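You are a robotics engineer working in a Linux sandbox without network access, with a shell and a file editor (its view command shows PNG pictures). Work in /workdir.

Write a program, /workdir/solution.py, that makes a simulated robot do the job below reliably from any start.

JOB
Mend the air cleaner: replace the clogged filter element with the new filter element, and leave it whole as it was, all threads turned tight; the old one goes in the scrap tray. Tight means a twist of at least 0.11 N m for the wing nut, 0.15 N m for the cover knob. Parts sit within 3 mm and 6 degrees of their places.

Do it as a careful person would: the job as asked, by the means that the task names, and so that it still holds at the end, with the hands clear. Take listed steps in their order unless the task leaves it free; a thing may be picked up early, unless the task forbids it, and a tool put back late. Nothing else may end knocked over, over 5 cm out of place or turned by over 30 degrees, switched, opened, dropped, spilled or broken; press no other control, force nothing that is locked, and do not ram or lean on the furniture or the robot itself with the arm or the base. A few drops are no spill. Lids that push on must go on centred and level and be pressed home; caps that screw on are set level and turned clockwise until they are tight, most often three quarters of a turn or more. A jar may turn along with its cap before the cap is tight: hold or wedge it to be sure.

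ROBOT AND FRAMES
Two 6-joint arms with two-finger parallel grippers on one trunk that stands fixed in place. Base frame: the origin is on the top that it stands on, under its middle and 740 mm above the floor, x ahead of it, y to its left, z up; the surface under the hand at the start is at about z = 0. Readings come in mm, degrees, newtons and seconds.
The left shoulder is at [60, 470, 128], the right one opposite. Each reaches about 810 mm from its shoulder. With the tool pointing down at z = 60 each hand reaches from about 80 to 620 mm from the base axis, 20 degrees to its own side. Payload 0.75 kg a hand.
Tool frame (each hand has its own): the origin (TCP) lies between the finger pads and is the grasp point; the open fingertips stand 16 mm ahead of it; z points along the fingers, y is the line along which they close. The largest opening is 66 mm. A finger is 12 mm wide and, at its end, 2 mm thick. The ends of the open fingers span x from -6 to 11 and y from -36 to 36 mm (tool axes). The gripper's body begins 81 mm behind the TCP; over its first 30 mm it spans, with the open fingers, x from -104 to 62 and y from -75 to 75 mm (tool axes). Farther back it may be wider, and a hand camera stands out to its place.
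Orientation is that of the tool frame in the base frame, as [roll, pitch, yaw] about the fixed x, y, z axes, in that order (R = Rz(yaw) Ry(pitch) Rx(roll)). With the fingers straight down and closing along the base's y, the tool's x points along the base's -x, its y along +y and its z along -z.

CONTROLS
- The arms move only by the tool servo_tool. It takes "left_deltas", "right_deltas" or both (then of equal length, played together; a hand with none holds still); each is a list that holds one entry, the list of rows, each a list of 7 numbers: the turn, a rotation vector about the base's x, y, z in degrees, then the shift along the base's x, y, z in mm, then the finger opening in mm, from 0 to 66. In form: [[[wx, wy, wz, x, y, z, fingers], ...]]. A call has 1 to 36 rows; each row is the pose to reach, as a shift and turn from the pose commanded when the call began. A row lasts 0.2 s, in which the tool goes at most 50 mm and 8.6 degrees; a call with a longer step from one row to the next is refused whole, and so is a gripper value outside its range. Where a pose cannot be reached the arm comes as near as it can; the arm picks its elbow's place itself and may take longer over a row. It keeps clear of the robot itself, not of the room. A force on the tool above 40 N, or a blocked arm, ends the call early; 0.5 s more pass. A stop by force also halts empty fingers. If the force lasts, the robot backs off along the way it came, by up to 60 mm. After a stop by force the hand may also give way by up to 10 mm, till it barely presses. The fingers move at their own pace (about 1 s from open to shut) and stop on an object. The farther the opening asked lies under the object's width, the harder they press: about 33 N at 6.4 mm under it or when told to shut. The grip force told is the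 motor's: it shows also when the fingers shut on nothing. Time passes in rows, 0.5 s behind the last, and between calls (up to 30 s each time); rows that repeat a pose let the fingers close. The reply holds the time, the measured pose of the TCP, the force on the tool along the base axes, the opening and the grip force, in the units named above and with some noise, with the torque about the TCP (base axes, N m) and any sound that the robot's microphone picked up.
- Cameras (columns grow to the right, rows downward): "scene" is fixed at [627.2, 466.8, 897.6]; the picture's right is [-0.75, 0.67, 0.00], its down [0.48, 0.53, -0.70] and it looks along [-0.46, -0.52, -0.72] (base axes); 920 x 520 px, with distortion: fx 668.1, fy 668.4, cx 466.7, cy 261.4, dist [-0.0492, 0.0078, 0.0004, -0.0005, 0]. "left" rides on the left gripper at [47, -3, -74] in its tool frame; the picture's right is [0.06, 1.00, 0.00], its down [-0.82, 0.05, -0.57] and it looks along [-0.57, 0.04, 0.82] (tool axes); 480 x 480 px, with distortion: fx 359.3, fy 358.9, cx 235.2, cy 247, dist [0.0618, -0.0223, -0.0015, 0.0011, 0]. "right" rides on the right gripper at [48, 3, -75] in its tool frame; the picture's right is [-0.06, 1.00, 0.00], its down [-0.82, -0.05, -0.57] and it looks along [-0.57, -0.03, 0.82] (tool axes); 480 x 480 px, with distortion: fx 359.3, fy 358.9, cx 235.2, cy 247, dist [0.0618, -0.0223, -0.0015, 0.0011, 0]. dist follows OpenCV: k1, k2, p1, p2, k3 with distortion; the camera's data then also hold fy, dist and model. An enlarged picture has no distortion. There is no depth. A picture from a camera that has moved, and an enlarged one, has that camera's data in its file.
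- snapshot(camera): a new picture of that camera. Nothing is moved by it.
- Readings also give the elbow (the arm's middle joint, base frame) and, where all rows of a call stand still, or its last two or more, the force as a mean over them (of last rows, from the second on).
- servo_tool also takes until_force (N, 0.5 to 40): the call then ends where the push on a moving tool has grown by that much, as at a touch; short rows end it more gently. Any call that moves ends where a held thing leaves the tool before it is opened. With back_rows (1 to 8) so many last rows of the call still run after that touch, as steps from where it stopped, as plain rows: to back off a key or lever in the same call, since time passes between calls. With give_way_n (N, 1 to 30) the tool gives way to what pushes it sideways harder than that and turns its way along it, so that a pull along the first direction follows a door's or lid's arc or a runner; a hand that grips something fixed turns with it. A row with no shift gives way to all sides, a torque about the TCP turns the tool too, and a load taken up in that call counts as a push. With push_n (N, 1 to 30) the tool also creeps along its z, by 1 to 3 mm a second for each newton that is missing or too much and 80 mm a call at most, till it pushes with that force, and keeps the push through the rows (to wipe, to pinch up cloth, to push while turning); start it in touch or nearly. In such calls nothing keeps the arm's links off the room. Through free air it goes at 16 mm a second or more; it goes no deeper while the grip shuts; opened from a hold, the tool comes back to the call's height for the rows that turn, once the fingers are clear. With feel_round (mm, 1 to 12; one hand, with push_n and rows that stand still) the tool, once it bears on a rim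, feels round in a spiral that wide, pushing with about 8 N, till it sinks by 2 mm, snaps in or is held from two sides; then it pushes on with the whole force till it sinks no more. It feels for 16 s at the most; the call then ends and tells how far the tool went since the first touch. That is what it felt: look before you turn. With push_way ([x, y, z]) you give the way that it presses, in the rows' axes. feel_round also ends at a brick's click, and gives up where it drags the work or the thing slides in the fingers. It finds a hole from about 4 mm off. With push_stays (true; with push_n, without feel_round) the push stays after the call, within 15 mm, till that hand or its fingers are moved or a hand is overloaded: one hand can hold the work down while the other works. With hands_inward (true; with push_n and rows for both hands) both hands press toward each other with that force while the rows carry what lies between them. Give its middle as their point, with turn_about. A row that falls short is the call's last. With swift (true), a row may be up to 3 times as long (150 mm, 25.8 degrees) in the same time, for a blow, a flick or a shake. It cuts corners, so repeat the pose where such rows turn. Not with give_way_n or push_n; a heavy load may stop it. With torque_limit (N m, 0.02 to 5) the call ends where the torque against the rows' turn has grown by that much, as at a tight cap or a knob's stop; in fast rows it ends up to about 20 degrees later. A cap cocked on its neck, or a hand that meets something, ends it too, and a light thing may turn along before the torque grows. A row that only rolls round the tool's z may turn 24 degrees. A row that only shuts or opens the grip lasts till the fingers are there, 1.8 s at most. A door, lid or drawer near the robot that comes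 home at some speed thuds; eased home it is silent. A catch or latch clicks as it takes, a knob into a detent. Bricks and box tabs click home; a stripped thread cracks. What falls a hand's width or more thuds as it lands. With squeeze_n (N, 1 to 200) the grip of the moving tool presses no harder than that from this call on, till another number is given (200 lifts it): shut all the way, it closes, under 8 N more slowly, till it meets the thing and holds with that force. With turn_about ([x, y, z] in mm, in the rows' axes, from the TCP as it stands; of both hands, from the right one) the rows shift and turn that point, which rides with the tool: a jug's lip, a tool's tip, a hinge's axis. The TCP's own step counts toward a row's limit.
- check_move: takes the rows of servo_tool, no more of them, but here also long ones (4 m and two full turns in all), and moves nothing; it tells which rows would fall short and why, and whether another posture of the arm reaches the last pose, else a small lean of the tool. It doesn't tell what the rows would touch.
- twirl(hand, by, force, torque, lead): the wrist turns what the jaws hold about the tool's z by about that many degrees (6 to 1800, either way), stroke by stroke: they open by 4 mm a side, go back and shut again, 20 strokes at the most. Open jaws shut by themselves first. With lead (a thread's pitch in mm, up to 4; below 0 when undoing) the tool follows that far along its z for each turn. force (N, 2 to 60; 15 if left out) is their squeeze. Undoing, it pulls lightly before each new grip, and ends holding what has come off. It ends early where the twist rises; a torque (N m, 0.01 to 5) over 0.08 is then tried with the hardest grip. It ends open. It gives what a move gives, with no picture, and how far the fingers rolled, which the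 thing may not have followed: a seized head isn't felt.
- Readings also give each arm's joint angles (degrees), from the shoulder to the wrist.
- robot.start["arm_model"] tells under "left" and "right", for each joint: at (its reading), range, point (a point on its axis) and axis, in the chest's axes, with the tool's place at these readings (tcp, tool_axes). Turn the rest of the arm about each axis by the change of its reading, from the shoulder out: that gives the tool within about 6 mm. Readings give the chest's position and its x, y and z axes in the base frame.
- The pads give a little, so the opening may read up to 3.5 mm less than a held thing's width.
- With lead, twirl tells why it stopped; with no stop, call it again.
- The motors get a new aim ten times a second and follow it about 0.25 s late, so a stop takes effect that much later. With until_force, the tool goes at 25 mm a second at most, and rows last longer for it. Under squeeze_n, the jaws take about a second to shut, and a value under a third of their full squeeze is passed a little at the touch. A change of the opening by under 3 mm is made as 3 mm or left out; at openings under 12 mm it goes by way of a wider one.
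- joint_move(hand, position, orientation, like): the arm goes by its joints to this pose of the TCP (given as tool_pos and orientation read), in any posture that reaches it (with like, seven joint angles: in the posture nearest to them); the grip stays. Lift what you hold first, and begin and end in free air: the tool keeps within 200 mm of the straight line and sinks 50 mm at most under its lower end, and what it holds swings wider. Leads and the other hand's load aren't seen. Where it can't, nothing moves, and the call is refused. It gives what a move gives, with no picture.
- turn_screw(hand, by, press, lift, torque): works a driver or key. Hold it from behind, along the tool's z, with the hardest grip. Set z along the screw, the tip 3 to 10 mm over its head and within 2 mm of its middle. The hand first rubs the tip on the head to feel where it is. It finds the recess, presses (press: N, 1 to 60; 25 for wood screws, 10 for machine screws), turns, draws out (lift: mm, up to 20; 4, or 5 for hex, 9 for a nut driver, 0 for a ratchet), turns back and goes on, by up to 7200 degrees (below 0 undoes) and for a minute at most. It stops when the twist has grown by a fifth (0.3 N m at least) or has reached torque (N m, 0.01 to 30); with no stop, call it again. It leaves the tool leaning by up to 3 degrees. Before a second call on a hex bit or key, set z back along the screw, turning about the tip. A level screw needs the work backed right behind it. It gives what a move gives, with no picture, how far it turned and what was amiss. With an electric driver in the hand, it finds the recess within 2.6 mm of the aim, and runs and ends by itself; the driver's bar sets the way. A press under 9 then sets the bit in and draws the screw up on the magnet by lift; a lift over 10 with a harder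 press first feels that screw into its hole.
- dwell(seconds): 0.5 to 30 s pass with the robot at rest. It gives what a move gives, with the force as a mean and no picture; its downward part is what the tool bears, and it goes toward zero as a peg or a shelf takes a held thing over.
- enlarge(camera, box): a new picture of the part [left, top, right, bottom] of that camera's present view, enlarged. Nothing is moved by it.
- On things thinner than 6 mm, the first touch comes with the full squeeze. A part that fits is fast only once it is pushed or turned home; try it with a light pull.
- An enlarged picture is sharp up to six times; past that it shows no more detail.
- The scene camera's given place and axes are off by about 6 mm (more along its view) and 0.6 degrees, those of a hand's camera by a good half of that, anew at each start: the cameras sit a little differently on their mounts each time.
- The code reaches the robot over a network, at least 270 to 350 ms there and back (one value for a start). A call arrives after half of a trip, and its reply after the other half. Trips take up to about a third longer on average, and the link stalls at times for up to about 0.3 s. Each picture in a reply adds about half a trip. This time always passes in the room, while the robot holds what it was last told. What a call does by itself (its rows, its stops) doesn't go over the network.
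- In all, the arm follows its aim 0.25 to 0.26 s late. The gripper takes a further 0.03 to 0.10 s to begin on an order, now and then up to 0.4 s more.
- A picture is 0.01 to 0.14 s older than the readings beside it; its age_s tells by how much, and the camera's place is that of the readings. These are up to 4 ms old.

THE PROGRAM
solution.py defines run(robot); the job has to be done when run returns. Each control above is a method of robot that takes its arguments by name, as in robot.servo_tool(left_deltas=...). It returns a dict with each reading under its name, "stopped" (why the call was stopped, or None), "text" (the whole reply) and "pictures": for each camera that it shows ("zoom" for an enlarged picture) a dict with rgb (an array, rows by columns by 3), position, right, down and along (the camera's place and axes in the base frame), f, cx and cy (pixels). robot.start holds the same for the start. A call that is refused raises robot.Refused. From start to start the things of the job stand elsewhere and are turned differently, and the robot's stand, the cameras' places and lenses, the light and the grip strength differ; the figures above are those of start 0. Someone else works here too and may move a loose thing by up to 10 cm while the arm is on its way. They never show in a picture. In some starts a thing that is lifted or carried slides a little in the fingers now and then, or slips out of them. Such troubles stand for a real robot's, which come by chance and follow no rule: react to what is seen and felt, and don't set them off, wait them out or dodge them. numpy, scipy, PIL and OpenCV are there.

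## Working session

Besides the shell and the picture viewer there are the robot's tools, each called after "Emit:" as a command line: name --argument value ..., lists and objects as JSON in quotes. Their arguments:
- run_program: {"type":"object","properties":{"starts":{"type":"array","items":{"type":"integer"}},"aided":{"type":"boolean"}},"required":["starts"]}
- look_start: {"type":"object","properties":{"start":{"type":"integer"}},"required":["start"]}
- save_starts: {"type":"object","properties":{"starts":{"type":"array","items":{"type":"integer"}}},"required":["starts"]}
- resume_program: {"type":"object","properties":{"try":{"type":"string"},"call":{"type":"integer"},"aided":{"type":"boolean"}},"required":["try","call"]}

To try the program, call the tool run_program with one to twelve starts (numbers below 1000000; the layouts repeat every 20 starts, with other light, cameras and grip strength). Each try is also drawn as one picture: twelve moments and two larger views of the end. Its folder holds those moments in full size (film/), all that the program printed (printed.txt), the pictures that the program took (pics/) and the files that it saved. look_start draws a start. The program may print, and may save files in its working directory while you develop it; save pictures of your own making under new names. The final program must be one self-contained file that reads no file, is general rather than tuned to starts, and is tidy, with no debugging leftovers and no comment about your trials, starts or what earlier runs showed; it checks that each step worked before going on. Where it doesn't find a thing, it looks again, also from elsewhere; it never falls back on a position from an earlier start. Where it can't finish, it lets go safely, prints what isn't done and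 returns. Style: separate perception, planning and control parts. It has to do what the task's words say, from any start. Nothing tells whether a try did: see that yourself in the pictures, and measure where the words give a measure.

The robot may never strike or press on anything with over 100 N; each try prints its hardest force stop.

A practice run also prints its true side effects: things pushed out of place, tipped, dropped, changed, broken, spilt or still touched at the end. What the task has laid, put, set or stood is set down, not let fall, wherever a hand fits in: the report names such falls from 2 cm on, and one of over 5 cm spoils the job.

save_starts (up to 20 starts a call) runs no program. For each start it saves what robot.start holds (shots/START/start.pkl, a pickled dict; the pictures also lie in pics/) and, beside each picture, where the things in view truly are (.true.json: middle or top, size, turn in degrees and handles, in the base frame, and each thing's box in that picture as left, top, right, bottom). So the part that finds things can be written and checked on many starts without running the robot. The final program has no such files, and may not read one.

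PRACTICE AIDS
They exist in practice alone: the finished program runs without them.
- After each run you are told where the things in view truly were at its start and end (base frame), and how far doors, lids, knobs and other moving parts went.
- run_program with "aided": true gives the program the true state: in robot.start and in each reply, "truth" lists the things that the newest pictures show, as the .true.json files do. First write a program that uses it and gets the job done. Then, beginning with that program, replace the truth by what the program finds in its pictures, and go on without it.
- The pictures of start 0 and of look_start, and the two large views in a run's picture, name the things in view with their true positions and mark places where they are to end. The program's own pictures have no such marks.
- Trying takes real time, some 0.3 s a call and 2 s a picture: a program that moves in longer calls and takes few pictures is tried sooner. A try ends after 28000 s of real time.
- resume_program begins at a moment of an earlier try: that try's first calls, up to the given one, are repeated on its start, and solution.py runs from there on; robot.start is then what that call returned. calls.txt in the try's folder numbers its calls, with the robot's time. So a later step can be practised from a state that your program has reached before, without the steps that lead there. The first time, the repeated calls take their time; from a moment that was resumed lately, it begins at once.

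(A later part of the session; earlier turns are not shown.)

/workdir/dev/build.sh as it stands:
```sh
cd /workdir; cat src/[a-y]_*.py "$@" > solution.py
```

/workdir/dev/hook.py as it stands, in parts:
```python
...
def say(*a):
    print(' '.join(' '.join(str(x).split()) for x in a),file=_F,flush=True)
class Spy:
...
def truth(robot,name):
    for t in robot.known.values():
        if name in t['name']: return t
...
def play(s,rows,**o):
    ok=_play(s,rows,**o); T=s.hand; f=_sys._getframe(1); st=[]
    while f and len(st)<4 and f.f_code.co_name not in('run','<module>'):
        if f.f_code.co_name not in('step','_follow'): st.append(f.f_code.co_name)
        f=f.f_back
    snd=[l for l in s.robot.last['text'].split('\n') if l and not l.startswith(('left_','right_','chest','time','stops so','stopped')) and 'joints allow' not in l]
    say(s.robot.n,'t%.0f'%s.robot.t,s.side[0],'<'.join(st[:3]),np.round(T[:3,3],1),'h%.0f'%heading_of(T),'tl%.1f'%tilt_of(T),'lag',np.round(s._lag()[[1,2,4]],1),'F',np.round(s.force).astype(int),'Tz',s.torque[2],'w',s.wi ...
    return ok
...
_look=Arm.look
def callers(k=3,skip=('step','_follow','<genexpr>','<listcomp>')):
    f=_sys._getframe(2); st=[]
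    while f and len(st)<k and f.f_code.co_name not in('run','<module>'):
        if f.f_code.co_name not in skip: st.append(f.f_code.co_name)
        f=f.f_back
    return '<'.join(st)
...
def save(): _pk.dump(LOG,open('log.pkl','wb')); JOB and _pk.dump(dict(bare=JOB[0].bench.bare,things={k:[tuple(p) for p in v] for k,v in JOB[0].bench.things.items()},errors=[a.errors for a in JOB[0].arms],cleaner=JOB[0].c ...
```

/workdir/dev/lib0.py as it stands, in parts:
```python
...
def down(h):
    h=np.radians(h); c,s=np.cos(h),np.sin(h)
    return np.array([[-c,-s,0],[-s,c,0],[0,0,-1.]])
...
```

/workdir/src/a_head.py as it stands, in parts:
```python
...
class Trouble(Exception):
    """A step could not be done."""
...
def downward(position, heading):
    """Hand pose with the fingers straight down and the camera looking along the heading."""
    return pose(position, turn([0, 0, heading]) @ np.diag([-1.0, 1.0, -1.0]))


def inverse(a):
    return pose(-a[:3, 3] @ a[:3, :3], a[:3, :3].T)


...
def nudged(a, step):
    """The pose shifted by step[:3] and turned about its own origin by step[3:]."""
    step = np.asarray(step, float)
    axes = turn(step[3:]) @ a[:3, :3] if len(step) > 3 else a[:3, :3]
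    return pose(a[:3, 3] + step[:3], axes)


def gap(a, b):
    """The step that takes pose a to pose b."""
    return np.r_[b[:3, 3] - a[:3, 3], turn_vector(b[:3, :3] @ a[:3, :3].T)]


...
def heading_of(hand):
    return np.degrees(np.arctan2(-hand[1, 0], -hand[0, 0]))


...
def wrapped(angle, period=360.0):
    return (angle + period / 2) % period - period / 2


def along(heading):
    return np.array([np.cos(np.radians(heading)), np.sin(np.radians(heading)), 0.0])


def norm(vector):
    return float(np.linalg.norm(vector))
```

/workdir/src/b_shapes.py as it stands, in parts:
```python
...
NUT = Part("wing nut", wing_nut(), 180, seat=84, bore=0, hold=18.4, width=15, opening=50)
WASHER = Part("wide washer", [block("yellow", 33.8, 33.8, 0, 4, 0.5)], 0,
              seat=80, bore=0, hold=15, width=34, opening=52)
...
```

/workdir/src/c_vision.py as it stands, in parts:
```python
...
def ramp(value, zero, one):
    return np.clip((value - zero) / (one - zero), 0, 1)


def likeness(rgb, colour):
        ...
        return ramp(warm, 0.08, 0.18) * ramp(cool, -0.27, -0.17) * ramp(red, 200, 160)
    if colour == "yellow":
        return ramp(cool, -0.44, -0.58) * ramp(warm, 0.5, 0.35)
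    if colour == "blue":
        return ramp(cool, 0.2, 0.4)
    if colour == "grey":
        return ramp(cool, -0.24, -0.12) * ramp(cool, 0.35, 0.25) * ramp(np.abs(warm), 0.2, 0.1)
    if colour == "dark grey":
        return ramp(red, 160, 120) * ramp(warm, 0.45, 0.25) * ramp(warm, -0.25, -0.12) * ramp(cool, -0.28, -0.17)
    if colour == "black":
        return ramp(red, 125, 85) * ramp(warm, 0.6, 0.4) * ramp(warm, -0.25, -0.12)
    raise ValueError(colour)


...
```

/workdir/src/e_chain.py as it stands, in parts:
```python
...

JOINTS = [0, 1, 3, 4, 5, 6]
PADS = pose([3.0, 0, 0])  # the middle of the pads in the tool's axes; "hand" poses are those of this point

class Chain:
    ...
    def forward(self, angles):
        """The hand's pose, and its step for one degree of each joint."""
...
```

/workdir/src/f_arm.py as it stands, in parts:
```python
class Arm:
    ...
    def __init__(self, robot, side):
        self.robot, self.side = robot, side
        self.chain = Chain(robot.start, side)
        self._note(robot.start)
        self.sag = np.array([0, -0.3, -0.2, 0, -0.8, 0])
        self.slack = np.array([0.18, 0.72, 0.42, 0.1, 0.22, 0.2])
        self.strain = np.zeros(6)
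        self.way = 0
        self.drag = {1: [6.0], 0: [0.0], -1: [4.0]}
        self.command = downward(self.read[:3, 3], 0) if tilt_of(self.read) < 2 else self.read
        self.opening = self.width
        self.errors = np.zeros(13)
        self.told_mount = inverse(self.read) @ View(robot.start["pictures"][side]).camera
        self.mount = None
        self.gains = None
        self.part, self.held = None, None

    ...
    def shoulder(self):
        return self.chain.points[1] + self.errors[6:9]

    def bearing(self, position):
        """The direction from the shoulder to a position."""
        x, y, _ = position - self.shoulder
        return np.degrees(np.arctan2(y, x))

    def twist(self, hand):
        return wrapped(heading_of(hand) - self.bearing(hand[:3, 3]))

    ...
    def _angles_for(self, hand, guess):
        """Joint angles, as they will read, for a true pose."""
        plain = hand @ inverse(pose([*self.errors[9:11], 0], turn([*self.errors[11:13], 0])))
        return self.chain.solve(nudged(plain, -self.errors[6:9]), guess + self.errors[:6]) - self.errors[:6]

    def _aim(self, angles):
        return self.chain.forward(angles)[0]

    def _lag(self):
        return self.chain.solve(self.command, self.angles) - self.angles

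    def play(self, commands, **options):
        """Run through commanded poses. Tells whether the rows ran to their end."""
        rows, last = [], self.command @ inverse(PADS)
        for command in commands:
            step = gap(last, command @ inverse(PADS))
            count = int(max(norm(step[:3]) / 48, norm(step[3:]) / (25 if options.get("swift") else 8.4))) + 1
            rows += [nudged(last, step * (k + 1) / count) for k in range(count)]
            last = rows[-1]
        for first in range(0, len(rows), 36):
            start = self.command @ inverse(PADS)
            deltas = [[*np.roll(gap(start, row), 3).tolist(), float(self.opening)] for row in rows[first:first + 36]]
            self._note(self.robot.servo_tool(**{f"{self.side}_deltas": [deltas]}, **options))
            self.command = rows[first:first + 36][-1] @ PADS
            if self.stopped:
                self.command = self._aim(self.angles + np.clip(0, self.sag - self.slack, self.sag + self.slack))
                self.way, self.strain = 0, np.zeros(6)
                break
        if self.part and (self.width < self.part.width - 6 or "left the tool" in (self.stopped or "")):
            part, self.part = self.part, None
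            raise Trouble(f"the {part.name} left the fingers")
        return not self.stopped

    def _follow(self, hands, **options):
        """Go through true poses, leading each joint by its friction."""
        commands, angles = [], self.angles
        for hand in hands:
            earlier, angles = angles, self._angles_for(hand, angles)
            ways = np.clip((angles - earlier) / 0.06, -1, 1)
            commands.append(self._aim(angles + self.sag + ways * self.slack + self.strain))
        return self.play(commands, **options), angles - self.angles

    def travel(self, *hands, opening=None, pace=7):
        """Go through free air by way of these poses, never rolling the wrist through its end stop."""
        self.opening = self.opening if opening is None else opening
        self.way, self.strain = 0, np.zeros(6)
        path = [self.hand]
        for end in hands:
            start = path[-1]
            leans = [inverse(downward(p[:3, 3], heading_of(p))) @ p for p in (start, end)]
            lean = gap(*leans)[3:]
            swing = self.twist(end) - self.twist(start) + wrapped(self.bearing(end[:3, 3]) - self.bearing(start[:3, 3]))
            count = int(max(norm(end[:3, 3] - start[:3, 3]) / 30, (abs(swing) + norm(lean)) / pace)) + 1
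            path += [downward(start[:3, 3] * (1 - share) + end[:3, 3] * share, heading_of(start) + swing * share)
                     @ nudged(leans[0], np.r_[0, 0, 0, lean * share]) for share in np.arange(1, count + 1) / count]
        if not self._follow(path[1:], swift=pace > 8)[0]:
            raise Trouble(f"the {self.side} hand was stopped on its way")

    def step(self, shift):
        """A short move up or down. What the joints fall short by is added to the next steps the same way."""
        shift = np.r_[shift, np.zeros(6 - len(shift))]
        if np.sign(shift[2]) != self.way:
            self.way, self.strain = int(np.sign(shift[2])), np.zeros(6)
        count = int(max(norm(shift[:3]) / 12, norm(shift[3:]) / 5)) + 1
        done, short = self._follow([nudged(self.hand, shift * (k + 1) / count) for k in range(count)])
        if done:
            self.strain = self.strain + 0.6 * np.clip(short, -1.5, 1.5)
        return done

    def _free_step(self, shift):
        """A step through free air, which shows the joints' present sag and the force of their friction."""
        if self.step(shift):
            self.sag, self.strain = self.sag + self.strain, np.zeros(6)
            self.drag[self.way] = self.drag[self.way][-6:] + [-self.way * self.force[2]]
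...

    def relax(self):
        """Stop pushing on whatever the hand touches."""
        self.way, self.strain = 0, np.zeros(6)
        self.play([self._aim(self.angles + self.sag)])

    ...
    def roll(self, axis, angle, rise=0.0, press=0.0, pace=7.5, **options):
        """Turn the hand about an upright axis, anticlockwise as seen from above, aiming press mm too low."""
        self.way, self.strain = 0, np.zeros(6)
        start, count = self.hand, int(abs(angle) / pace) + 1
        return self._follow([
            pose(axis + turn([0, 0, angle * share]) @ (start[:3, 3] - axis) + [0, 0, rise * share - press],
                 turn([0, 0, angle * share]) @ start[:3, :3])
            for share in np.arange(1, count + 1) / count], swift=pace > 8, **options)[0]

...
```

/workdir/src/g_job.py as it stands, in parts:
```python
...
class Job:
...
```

View /tmp/a.png

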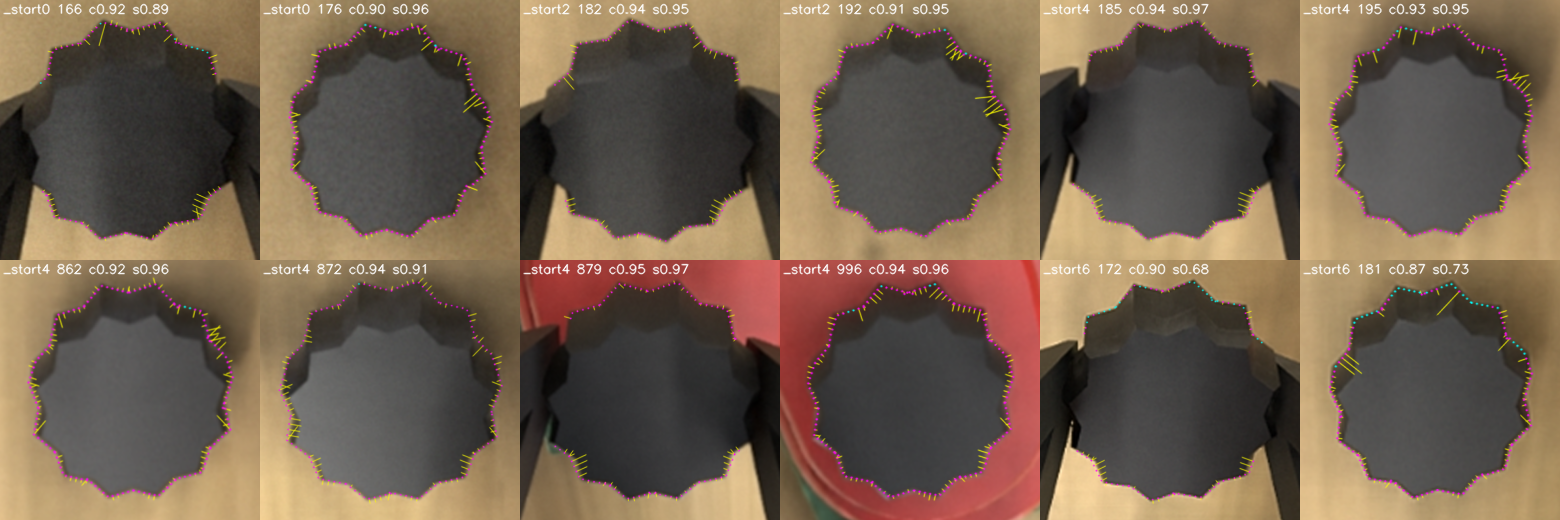

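```bash
cd /workdir && cp -r src old/src_027
python - <<'E'
s=open('src/c_vision.py').read()
s=s.replace('''        return ramp(red, 160, 120) * ramp(warm, 0.45, 0.25) * ramp(warm, -0.25, -0.12) * ramp(cool, -0.28, -0.17)
''','''        dark = np.maximum(ramp(red, 90, 70), ramp(red, 160, 120) * ramp(cool, -0.26, -0.14))
        return dark * ramp(warm, 0.55, 0.35) * ramp(warm, -0.25, -0.12)
''')
open('src/c_vision.py','w').write(s)
s=open('src/b_shapes.py').read()
s=s.replace('33.8, 33.8, 0, 4','34, 34, 0, 4')
open('src/b_shapes.py','w').write(s)

s=open('src/e_chain.py').read()
s=s.replace('''JOINTS = [0, 1, 3, 4, 5, 6]
''','''JOINTS = [0, 1, 3, 4, 5, 6]  # those of the readings that move
SWING, SHOULDER, ELBOW, WRIST = 0, 1, 2, [3, 4, 5]
''')
open('src/e_chain.py','w').write(s)

s=open('src/f_arm.py').read()
a=s.index('    def _follow('); b=s.index('    def relax(')
s=s[:a]+'''    def _follow(self, hands, **options):
        """Go through true poses, leading each joint by its friction."""
        commands, angles = [], self.angles
        for hand in hands:
            earlier, angles = angles, self._angles_for(hand, angles)
            self.ways = np.clip((angles - earlier) / 0.06, -1, 1)
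            commands.append(self._aim(angles + self.sag + self.ways * self.slack))
        return self.play(commands, **options)

    def travel(self, *hands, opening=None, pace=7):
        """Go through free air by way of these poses, never rolling the wrist through its end stop."""
        self.opening = self.opening if opening is None else opening
        path = [self.hand]
        for end in hands:
            start = path[-1]
            leans = [inverse(downward(p[:3, 3], heading_of(p))) @ p for p in (start, end)]
            lean = gap(*leans)[3:]
            swing = self.twist(end) - self.twist(start) + wrapped(self.bearing(end[:3, 3]) - self.bearing(start[:3, 3]))
            count = int(max(norm(end[:3, 3] - start[:3, 3]) / 30, (abs(swing) + norm(lean)) / pace)) + 1
            path += [downward(start[:3, 3] * (1 - share) + end[:3, 3] * share, heading_of(start) + swing * share)
                     @ nudged(leans[0], np.r_[0, 0, 0, lean * share]) for share in np.arange(1, count + 1) / count]
        if not self._follow(path[1:], swift=pace > 8):
            raise Trouble(f"the {self.side} hand was stopped on its way")

    def _slopes(self):
        return self.chain.forward(self.angles + self.errors[:6])[1]

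    def _turns(self, shift, joints):
        """Turns of only these joints for a short step, true in place and as near as can be in direction."""
        weights, turns = np.repeat([1, 0.2], 3), np.zeros(6)
        turns[joints] = np.linalg.lstsq(self._slopes()[:, joints] * weights[:, None], shift * weights, rcond=None)[0]
        return turns

    def _step(self, turns, ways=None):
        """Turn the joints a little. One that has stuck so far keeps part of the lead that it had."""
        self.ways = np.sign(turns) * (np.abs(turns) > 0.04) if ways is None else ways
        edge = self.sag + self.ways * self.slack
        beyond = self._lag() - edge
        return self.play([self._aim(self.angles + turns + edge + 0.6 * beyond * (self.ways * beyond >= 0))])

    def _learn_friction(self, way):
        """After a rise (way 1) or descent (-1) through free air, note the joints' lag and the force that it shows as."""
        miss = np.abs(self.ways) * (self._lag() - self.sag - self.ways * self.slack)
        self.sag = self.sag + 0.4 * miss
        self.slack = np.clip(self.slack + 0.1 * self.ways * miss, 0.05, 1.5)
        if np.all((self.ways * self._slopes()[2] * way)[[SHOULDER, ELBOW]] > 0):
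            self.drag[way] = self.drag[way][-6:] + [-way * self.force[2]]

    def hover(self, target, height):
        """Come down the last 21 mm to a height over the target, with the hand set true, ready to glide."""
        for above in (14, 7, 0):
            shift = gap(self.hand, nudged(target, [0, 0, height + above]))
            shift[2] = min(shift[2], -3)
            turns = self._turns(shift, [SWING, SHOULDER, ELBOW, *WRIST])
            if self._step(turns if abs(turns[SWING]) > 0.15 else self._turns(shift, [SHOULDER, ELBOW, *WRIST])):
                self._learn_friction(-1)

    def rise(self, height):
        """Go straight up through free air."""
        count = int(height / 12) + 1
        if self._follow([nudged(self.hand, [0, 0, height * (k + 1) / count]) for k in range(count)]):
            self._learn_friction(1)

    def glide(self, target, longest=7.0, force=5.0):
        """Rise or sink to a pose in steps that each make up for the sideways error of the last.

        Shoulder and elbow never turn back, so that their friction shows as a steady force.
        Returns how far short of the target's height the hand was held up by a force beyond that, or 0.
        """
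        way = int(np.sign(target[2, 3] - self.hand[2, 3]))
        for count in range(60):
            error = gap(self.hand, target)
            left = error[2] * way
            if left < 0.7:
                return 0.0
            if count and -way * self.force[2] > np.median(self.drag[way]) + force:
                break
            shift = np.r_[np.clip(error[:2], -3, 3), way * left / np.ceil(left / longest), 0.4 * error[3:5], error[5]]
            onward = way * np.sign(self._slopes()[2])
            turns = self._turns(shift, [SHOULDER, ELBOW, *WRIST])
            turns = self._turns(shift, [j for j in (SHOULDER, ELBOW) if turns[j] * onward[j] > 0] + WRIST)
            ways = np.sign(turns) * (np.abs(turns) > 0.04)
            ways[[SHOULDER, ELBOW]] = onward[[SHOULDER, ELBOW]]
            if not self._step(turns, ways):
                break
        return max(0.0, (target[2, 3] - self.hand[2, 3]) * way)

    def trim(self, target, within=0.45):
        """Bring the hand right over or under a pose by the wrist alone, which has the least friction."""
        for _ in range(8):
            error = gap(self.hand, target) * [1, 1, 0, 0, 0, 1]
            if norm(error[:2]) < within:
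                return
            self._step(self._turns(error, WRIST))

    def dip(self, depth):
        """Sink by the shoulder alone; at the shoulder's height that leads straight down. Returns the depth reached."""
        start = self.hand[2, 3]
        for _ in range(3):
            left = depth - start + self.hand[2, 3]
            if left > 2:
                self._step(np.eye(6)[SHOULDER] * -min(left, 5) / self._slopes()[2, SHOULDER])
        return start - self.hand[2, 3]

'''+s[b:]
s=s.replace('''        self.way, self.strain = 0, np.zeros(6)
        self.play([self._aim(self.angles + self.sag)])''','''        self.play([self._aim(self.angles + self.sag)])''')
s=s.replace('''        self.way, self.strain = 0, np.zeros(6)
        start, count = self.hand''','''        start, count = self.hand''')
s=s.replace("swift=pace > 8, **options)[0]","swift=pace > 8, **options)")
s=s.replace('''                self.way, self.strain = 0, np.zeros(6)
''','')
s=s.replace('''        self.sag = np.array([0, -0.3, -0.2, 0, -0.8, 0])
        self.slack = np.array([0.18, 0.72, 0.42, 0.1, 0.22, 0.2])
        self.strain = np.zeros(6)
        self.way = 0
        self.drag = {1: [6.0], 0: [0.0], -1: [4.0]}''','''        self.sag = np.array([0, -0.55, 0, 0, -0.8, 0.1])
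        self.slack = np.array([0.15, 0.85, 0.4, 0.08, 0.22, 0.12])
        self.ways = np.zeros(6)
        self.drag = {1: [6.0], -1: [4.0]}''')
open('src/f_arm.py','w').write(s)
E
sed -i "s/not in('step','_follow')/not in('_step','_follow')/; s/skip=('step',/skip=('_step',/" dev/hook.py
cat > dev/x9.py <<'E'
def run(robot):
    robot=Spy(robot); rng=np.random.default_rng(1); out=[]
    try:
        j=Job(robot); c=np.array(truth(robot,'cleaner cover')['centre'])*[1,1,0]; yaw=truth(robot,'cleaner cover')['yaw']
        arm=j.arms[1 if yaw>0 else 0]; side=np.sign(arm.shoulder[1]); r=norm((c-arm.shoulder)[:2])
        p=arm.shoulder*[1,1,0]+r*along(-side*25); h=arm.bearing(p)+wrapped(yaw-arm.bearing(c),180)
        for k in range(9):
            hh=h+(0 if k%3 else side*170*0)
            arm.travel(downward(p+[*rng.uniform(-120,20,1),*rng.uniform(-60,60,1),170],h),opening=30)
            T=downward(p+[0,0,132],hh)
            arm.travel(nudged(T,[0,0,34])); arm.hover(T,13); e0=gap(arm.hand,T)
            T=nudged(T,[*rng.normal(0,.8,2),0])
            arm.glide(nudged(T,[0,0,5]),longest=4); e1=gap(arm.hand,T); n=robot.n
            arm.trim(T); e2=gap(arm.hand,T); n=robot.n-n; z=arm.hand[2,3]
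            d=arm.dip(9); e3=gap(arm.hand,T); n1=robot.n
            left=arm.glide(nudged(T,[0,0,-50]),longest=3.5,force=4)
            say('RES',k,'hover',np.round(e0,1),'glide',np.round(e1[:3],1),'trim',n,np.round(e2[:2],1),'dip %.1f'%d,np.round(e3,1),'left %.1f'%left,'end',np.round(gap(arm.hand,T),1))
            left=arm.glide(nudged(T,[0,0,-20]),longest=8,force=10)
            arm.rise(40)
        say('sag',arm.sag,arm.slack,arm.drag)
    finally: save()
E
sh dev/build.sh dev/hook.py dev/x9.py; python -c "import solution"; rm -f dev.txt; grep -h 'wing nut see_on_stud<install' runs/027*/dev.txt
```

```text
SEE wing nut see_on_stud<install c0.81 s0.94 v0.72 [ 121.1 -108.7 83.8] moved [ -0.7 -0.5 -0.2 0. 0. -21.8] ERR [-0.6 -0.5 -0.5] yaw 0.2 tilt 0.1/0
SEE wing nut see_on_stud<install c0.80 s0.82 v0.71 [177.9 20.5 84.9] moved [ -1.4 0.5 0.9 0. -0.1 -81.7] ERR [-1.4 0.5 0.5] yaw 0.3 tilt 0.1/0
```

Emit:
run_program --starts '[6,2,13]' --aided true

```text
start 6: the program ran to its end; ended at 294 s after 263 calls; force stops 0; side effects: none; picture: runs/028_start6/film.png
truly, at the start (base frame, mm): new filter element middle [338.0, 220.0, 23.0], turned 36.0 degrees; air cleaner cover middle [230.0, 70.0, 68.0], turned -90.0 degrees; cover knob middle [230.0, 70.0, 121.0], turned -90.0 degrees; scrap top [350.0, -200.0, 4.0], turned -90.0 degrees; scrap tray middle [350.0, -200.0, 15.0], turned -90.0 degrees; leaflet middle [522.0, 189.0, 133.0], turned -90.0 degrees
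truly, at the end (base frame, mm): new filter element middle [338.0, 220.0, 23.0], turned 36.0 degrees; air cleaner cover middle [230.0, 70.0, 68.0], turned -90.0 degrees; cover knob middle [230.0, 70.0, 121.0], turned -90.0 degrees; scrap top [350.0, -200.0, 4.0], turned -90.0 degrees; leaflet middle [533.0, 188.0, 133.0], turned -91.0 degrees; scrap tray middle [350.0, -200.0, 15.0], turned -90.0 degrees

start 2: the program ran to its end; ended at 264 s after 251 calls; force stops 0; side effects: none; picture: runs/028_start2/film.png
truly, at the start (base frame, mm): new filter element middle [55.0, -270.0, 23.0], turned -132.0 degrees; air cleaner cover middle [120.0, -120.0, 68.0], turned 90.0 degrees; cover knob middle [120.0, -120.0, 121.0], turned 90.0 degrees; scrap top [0.0, 150.0, 4.0], turned 90.0 degrees
truly, at the end (base frame, mm): new filter element middle [55.0, -270.0, 23.0], turned -132.0 degrees; air cleaner cover middle [120.0, -120.0, 68.0], turned 90.0 degrees; cover knob middle [120.0, -120.0, 121.0], turned 90.0 degrees; scrap top [0.0, 150.0, 4.0], turned 90.0 degrees

start 13: the program ran to its end; ended at 263 s after 233 calls; force stops 0; side effects: none; picture: runs/028_start13/film.png
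truly, at the start (base frame, mm): new filter element middle [251.0, 271.0, 23.0], turned -35.0 degrees; air cleaner cover middle [130.0, -30.0, 68.0], turned -90.0 degrees; cover knob middle [130.0, -30.0, 121.0], turned -90.0 degrees; scrap top [250.0, -300.0, 4.0], turned -90.0 degrees; leaflet middle [461.0, -89.0, 133.0], turned -79.0 degrees; scrap tray middle [250.0, -300.0, 15.0], turned -90.0 degrees
truly, at the end (base frame, mm): new filter element middle [251.0, 271.0, 23.0], turned -35.0 degrees; air cleaner cover middle [130.0, -30.0, 68.0], turned -90.0 degrees; cover knob middle [130.0, -30.0, 121.0], turned -90.0 degrees; scrap top [250.0, -300.0, 4.0], turned -90.0 degrees; leaflet middle [461.0, -89.0, 133.0], turned -79.0 degrees; scrap tray middle [250.0, -300.0, 15.0], turned -90.0 degrees
```

```bash
cd /workdir && for r in runs/028*; do echo $r; grep -E '^RES|^sag' $r/dev.txt | sed 's/np.float64//g' | cut -c1-230; done; grep -A36 '^RES 3' runs/028_start13/dev.txt | cut -c1-120
```

```text
runs/028_start13
RES 0 hover [ 0.7 1.2 -12.9 0.4 -0.1 0.1] glide [0.8 0. 0.4] trim 4 [ 0.1 -0.2] dip 9.9 [ 1.2 -0.8 13.5 -0.5 -1.6 -0.1] left 0.0 end [ 2.3 -0.7 52.8 -0.1 -1. -0.1]
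RES 1 hover [ 0.6 -0.6 -10.4 -0. -0.2 -0.2] glide [-0. -0.2 -5.4] trim 0 [-0. -0.2] dip 8.4 [ 0.3 -0.5 2.9 -0.5 -1. 0. ] left 0.0 end [ 1.5 0.2 51.7 0. -0.5 0. ]
RES 2 hover [ 0.1 0.7 -12.3 0.2 -0.1 -0.2] glide [ 0.4 0.4 -4.1] trim 4 [-0.3 -0. ] dip 11.0 [-1.2 0.1 7.4 -0.5 -1. 0.2] left 0.0 end [ 1.3 -0.6 51.3 -0.3 -0.8 -0.2]
RES 3 hover [ -0.3 0. -13.4 0.2 0.2 -0.2] glide [-0.3 0.3 -5.1] trim 0 [-0.3 0.3] dip 8.6 [-0.2 0.6 3.5 -0.2 -0.9 -0.1] left 0.0 end [ 0.9 -0.7 51.2 -0.2 -0.9 0. ]
RES 4 hover [ 0.7 0.1 -14.2 0.2 -0. 0.3] glide [-0.3 -0.3 -4. ] trim 0 [-0.3 -0.3] dip 8.4 [-0.8 0.3 4.4 -0.1 -0.7 -0.3] left 0.0 end [ 0.4 -0.3 51. -0.1 -0.9 -0.2]
RES 5 hover [ 1.1 -0.1 -9.9 0.4 -0.3 0.2] glide [-0.2 -1.5 -3.7] trim 1 [-0.3 0.3] dip 8.8 [-0.1 0.7 5.7 -0.3 -1.1 0. ] left 0.0 end [ 2.2 -0.5 52. -0.3 -1. 0.1]
RES 6 hover [ -0.3 -0.4 -11.2 0. -0.1 0.3] glide [ 0.4 -0.5 -3.6] trim 4 [ 0.2 -0.4] dip 7.1 [-0.5 0.4 3.5 -0.1 -1. 0.2] left 0.0 end [ 1.6 -0.4 51.2 0.2 -0.8 0. ]
RES 7 hover [ 1.2 -0.3 -10.8 -0.2 -0.1 0. ] glide [-0.2 0. -3.7] trim 0 [-0.2 0. ] dip 9.5 [ 0. 0.7 5.8 -0.9 -1. 0. ] left 0.0 end [ 1.1 -0.1 50.1 -0.5 -0.5 -0.1]
RES 8 hover [ -0.9 0.3 -12.6 -0.1 0.1 -0.2] glide [ 0.1 -0.5 -4.4] trim 1 [-0.3 -0.1] dip 9.4 [ 0. 0.3 6.1 -0.5 -0.6 0. ] left 0.0 end [ 1.8 -0.6 52.6 -0.4 -0.4 0. ]
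sag [ 0.05 -0.81 0.32 -0.11 -0.96 0.22] [0.21 0.91 0.43 0.17 0.22 0.16] {1: [(6.1), (6.2), (5.7), (5.3), (5.2), (5.3), (5.6)], -1: [(4.3), (4.2), (1.7), (4.4), (4.6), (3.3), (3.7)]}
runs/028_start2
RES 0 hover [ -0.3 -0.1 -12.1 -0.1 -0.1 0.2] glide [-0.1 0. -4.6] trim 0 [-0.1 0. ] dip 9.0 [-0.7 -0.2 4.4 0.8 -0.9 0. ] left 0.0 end [ 0.3 0.1 50.4 0.4 0.1 0. ]
RES 1 hover [ 0.3 0.3 -12.2 0.1 -0. -0.2] glide [-0.2 0.3 -4.9] trim 0 [-0.2 0.3] dip 9.1 [-0.8 -0.1 4.2 0.6 -1.2 -0.1] left 0.0 end [ 0.7 -1.2 50.6 -0.1 -0.2 0. ]
RES 2 hover [ 0.3 -0.1 -12.7 -0. -0.1 -0.1] glide [ 0.6 -0.1 -4.6] trim 2 [-0.4 -0.1] dip 8.8 [-0.6 -0.3 4.8 0.6 -1. -0.1] left 0.0 end [ 0.8 0.5 50.8 0.1 -0.1 -0.1]
RES 3 hover [ -0.3 0.3 -12.7 -0.1 0. 0. ] glide [ 0.6 0.4 -3.9] trim 5 [ 0.3 -0.3] dip 8.6 [-1. -0.2 5.1 0.4 -1.2 0. ] left 0.0 end [ 0.8 0.6 50.2 -0.1 -0.3 -0.1]
RES 4 hover [ 0.1 0.2 -12.1 0.3 -0.3 -0.2] glide [-0.3 0.1 -5. ] trim 0 [-0.3 0.1] dip 8.3 [ 0. -0.9 3.3 0.4 -1.2 -0.2] left 0.0 end [ 0.2 -0. 49.8 -0.1 -0.3 -0.1]
RES 5 hover [ 0.6 -0.1 -12.1 0.1 -0.2 0. ] glide [-0.1 -0. -4.2] trim 0 [-0.1 -0. ] dip 9.3 [-0.8 -0.4 5.1 0.3 -0.9 -0.1] left 0.0 end [ 1.4 1. 53.1 -0.1 0.3 0.3]
RES 6 hover [ 0.7 -0.7 -11.9 -0.2 -0.1 -0.2] glide [ 0.4 0.7 -3.3] trim 1 [0.3 0.1] dip 9.0 [-0.8 -0.2 6.2 0.5 -1.1 -0.3] left 0.0 end [ 0. 1.2 50.6 0.5 -0.2 0. ]
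RES 7 hover [ 0.3 -0.3 -12.3 0.1 -0. -0.4] glide [-0.2 0.3 -4.5] trim 0 [-0.2 0.3] dip 8.4 [-0.5 0.4 3.9 0.4 -1.2 0. ] left 0.0 end [ 1. 0.6 50.2 -0.1 -0.3 0.1]
RES 8 hover [ -0.1 1. -13. 0.1 -0.4 0.2] glide [-0.4 0. -5.3] trim 0 [-0.4 0. ] dip 8.5 [-0.7 -0.1 3.2 0.6 -0.9 0.1] left 0.0 end [ 0.7 0.4 50.8 0.1 0.2 0. ]
sag [ 0.09 -0.57 -0.01 0.09 -0.55 0.07] [0.17 0.63 0.44 0.17 0.15 0.18] {1: [(6.6), (5.9), (5.3), (6.2), (6.8), (5.0), (6.1)], -1: [(4.5), (3.0), (3.9), (4.3), (4.5), (4.2), (5.8)]}
runs/028_start6
RES 0 hover [ 0.5 0.1 -11.7 0.1 0.1 0.1] glide [-1.4 1. -4.3] trim 5 [-0.2 0.4] dip 7.7 [-0.2 1.1 3.7 -0.5 -1.2 0.2] left 0.0 end [ 0.4 0.6 49.6 -0.6 0.4 0.4]
RES 1 hover [ 0.2 -0.7 -13.2 0.2 -0.1 -0. ] glide [-0.6 0.2 -4.3] trim 1 [-0.1 0.1] dip 9.8 [-0.1 -0.1 5.9 -0.4 -1.5 -0. ] left 0.0 end [-0.1 0.4 50.4 0.3 -0.2 0.2]
RES 2 hover [ -0.8 0.3 -12.7 0.2 0.1 -0. ] glide [-0.5 0.5 -3.7] trim 1 [-0. 0.2] dip 7.0 [ 0.7 -0.6 3.6 -0.4 -1.3 -0. ] left 0.0 end [-0.5 0.5 50.4 0.3 -0.2 0.2]
RES 3 hover [ 1.2 -0.7 -12.1 0.2 -0.2 0.1] glide [ 0.7 -0.3 -3.6] trim 6 [ 0.2 -0.3] dip 10.4 [ 0.7 -0.9 8.5 -0.6 -1.5 -0. ] left 0.0 end [ 0.6 -0.8 49.4 -0. -0.1 -0. ]
RES 4 hover [ -0.7 0.5 -12. 0.2 0.1 -0. ] glide [-0.3 -0.3 -5. ] trim 0 [-0.3 -0.3] dip 10.3 [ 0.8 0.3 5.3 -0.1 -1.3 -0.1] left 0.0 end [ 0.5 -0. 51.3 0.1 -0.2 0.1]
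RES 5 hover [ -0.1 0.5 -13.9 -0.2 0.1 -0.1] glide [-0. -0.8 -5.3] trim 3 [-0.1 -0. ] dip 8.8 [ 1.2 0.7 5.3 -1. -0.5 0.2] left 0.0 end [ 1.6 -0.9 53.3 -1.1 0.9 0.3]
RES 6 hover [ 0.1 -0.1 -11.1 -0.4 0. 0.1] glide [ 0.1 0.5 -4.7] trim 1 [-0.2 0.1] dip 8.9 [-0.1 0.1 4.5 -1.2 -1.1 -0.4] left 0.0 end [ 0.2 -0.1 50. -1. -0.1 0.1]
RES 7 hover [ 0.7 -0.3 -14.3 -0.1 0. 0.1] glide [ 1. -0.6 -2.3] trim 8 [ 0.3 -0.4] dip 8.4 [ 1.4 0.8 6.8 -1.8 -0.4 -0. ] left 0.0 end [ 1.1 -0.3 49.9 -2.1 0.4 0.2]
RES 8 hover [ -0.9 -1.8 -13.5 0.1 -0.2 -0.1] glide [ 0.2 -0.5 -4.9] trim 1 [ 0.2 -0.4] dip 8.9 [-0.4 -0.2 4.3 -0.1 -1.1 -0.1] left 0.0 end [ 1.9 -0.8 51.2 0.3 -0.5 0.4]
sag [ 0.13 -0.41 -0.21 -0.08 -0.76 0.33] [0.23 0.66 0.55 0.08 0.31 0.12] {1: [(5.9), (4.7), (4.8), (5.7), (5.6), (5.4), (4.2)], -1: [(4.5), (4.1), (3.8), (4.0), (4.1), (4.6), (3.6)]}
RES 3 hover [ -0.3 0. -13.4 0.2 0.2 -0.2] glide [-0.3 0.3 -5.1] trim 0 [-0.3 0.3] dip 8.6 [-0.2 0.6 3.5 -0.2 -0.9 -0.1] 
99 t112 l glide [515.3 257. 89.6] h-33 tl0.9 lag [-1.2 -0.9 -0.6] F [ 1 -1 -6] Tz 0.02 w 29.9  
100 t113 l glide [516. 256.5 98.9] h-33 tl0.6 lag [-1.3 -0.8 -0.6] F [ 0 -2 -5] Tz 0.02 w 29.9  
101 t114 l glide [516.8 257.2 108.5] h-33 tl0.2 lag [-1.2 -0.7 -0.6] F [ 2 -1 -7] Tz 0.03 w 29.9  
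102 t115 l glide [516.5 257.4 114.1] h-33 tl0.3 lag [-1.4 -0.4 -0.9] F [ 1 -1 -5] Tz 0.0 w 29.9  
103 t117 l rise [517.2 257. 154.4] h-33 tl0.3 lag [-1.3 -0.3 -0.6] F [-3 1 -6] Tz -0.02 w 29.9  
104 t118 l travel [415.7 243.9 173.7] h-33 tl0.3 lag [-1.2 0.7 -1.3] F [11 -7 2] Tz -0.01 w 29.9  
105 t120 l travel [517.9 260.2 164.9] h-33 tl0.1 lag [ 0.5 -1.1 -0.2] F [-14 7 -4] Tz 0.03 w 29.9  
106 t121 l hover [518.1 257. 157.9] h-33 tl0.1 lag [ 0.2 0.5 -1. ] F [ 3 -2 4] Tz -0.01 w 29.9  
107 t122 l hover [516.7 255.9 152.4] h-33 tl0.3 lag [-1.6 0.6 -1.3] F [18 -7 3] Tz 0.03 w 29.9  
108 t124 l hover [516.8 256.4 146.2] h-33 tl0.2 lag [-1. 0.5 -1.3] F [13 -6 3] Tz -0.02 w 29.9  
109 t124 l glide [517.3 256.8 142. ] h-33 tl0.2 lag [ 0.3 0.2 -0.8] F [2 0 5] Tz 0.0 w 29.9  
110 t126 l glide [517.4 256.4 138.3] h-33 tl0.1 lag [ 0.1 0.5 -1.1] F [ 2 -1 4] Tz 0.03 w 29.9  
111 t127 l glide [517.2 256.6 136. ] h-33 tl0.1 lag [ 0.3 0.3 -0.9] F [ 2 -1 5] Tz -0.02 w 29.9  
112 t128 l dip [516.8 256.4 129.3] h-33 tl0.8 lag [ 0.1 0.1 -0.9] F [-7 4 0] Tz 0.0 w 29.9  
113 t129 l dip [517.7 256. 127.6] h-33 tl0.7 lag [ 0.3 0.1 -0.6] F [ 1 -1 4] Tz -0.01 w 29.9  
114 t130 l glide [517.2 256.1 121.1] h-33 tl0.7 lag [ 0.3 -0.1 -0.4] F [ 3 -1 4] Tz -0.01 w 29.9  
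115 t131 l glide [517. 256.5 116.2] h-33 tl0.8 lag [ 0.1 0.4 -1. ] F [ 2 -1 4] Tz 0.02 w 29.9  
116 t132 l glide [517.3 256.6 111.4] h-33 tl0.8 lag [ 0.1 0.6 -1.2] F [ 2 -1 4] Tz -0.01 w 29.9  
117 t133 l glide [517.1 256.5 106.6] h-33 tl0.9 lag [ 0. 0.6 -1.2] F [ 2 -2 4] Tz 0.0 w 29.9  
118 t134 l glide [516.5 256.7 101.6] h-33 tl0.9 lag [ 0.2 0.2 -0.9] F [ 2 -1 4] Tz -0.05 w 29.9  
119 t135 l glide [516.9 256.3 96.9] h-33 tl0.9 lag [-0. 0.7 -1.4] F [1 0 5] Tz -0.01 w 29.9  
120 t136 l glide [516.9 256.4 93. ] h-33 tl0.9 lag [ 0.1 0.7 -1.4] F [ 2 -1 4] Tz -0.02 w 29.9  
121 t137 l glide [517.1 256.3 89.4] h-33 tl0.9 lag [ 0. 0.8 -1.4] F [ 1 -2 4] Tz 0.0 w 29.9  
122 t138 l glide [515.7 257.1 84.8] h-33 tl1.0 lag [ 0.3 0.1 -1. ] F [ 3 -2 3] Tz -0.01 w 29.9  
123 t139 l glide [516.5 256.6 81. ] h-33 tl0.9 lag [ 0.1 0.6 -1.4] F [ 2 -1 5] Tz -0.01 w 29.9  
RES 4 hover [ 0.7 0.1 -14.2 0.2 -0. 0.3] glide [-0.3 -0.3 -4. ] trim 0 [-0.3 -0.3] dip 8.4 [-0.8 0.3 4.4 -0.1 -0.7 -0.3]
124 t140 l glide [516.7 256.1 90.8] h-33 tl0.6 lag [-1.4 -0.2 -0.8] F [ 7 -3 -3] Tz -0.02 w 29.9  
125 t141 l glide [516.4 256.8 98.5] h-33 tl0.3 lag [-1.3 -0.7 -0.4] F [ 1 -1 -7] Tz -0.02 w 29.9  
126 t142 l glide [517. 256.7 108. ] h-33 tl0.2 lag [-1.4 -0.3 -0.9] F [ 1 0 -5] Tz 0.0 w 29.9  
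127 t143 l glide [516.9 256.3 113. ] h-33 tl0.4 lag [-1.7 -0. -1. ] F [ 2 0 -6] Tz 0.02 w 29.9  
128 t145 l rise [516.5 256.3 152.5] h-33 tl0.4 lag [-1.1 -0.7 -0.4] F [-1 0 -6] Tz -0.03 w 29.9  
129 t146 l travel [503. 229.5 169.3] h-33 tl0.1 lag [-0.8 -0.5 -0.3] F [-5 2 -5] Tz -0.01 w 29.9  
130 t148 l travel [519.8 257.1 164.9] h-33 tl0.1 lag [-0.1 0.4 -1.1] F [-7 2 0] Tz 0.03 w 29.9  
131 t149 l hover [518.8 256.4 159.6] h-33 tl0.2 lag [-2. 1.4 -1.7] F [18 -8 4] Tz -0.01 w 29.9  
132 t150 l hover [518.1 256.4 152. ] h-33 tl0.4 lag [-1.9 1.1 -1.3] F [18 -8 4] Tz 0.0 w 29.9  
133 t151 l hover [516.4 256.6 141.9] h-33 tl0.5 lag [ 0.2 0.2 -0.8] F [-2 0 2] Tz -0.01 w 29.9  
```

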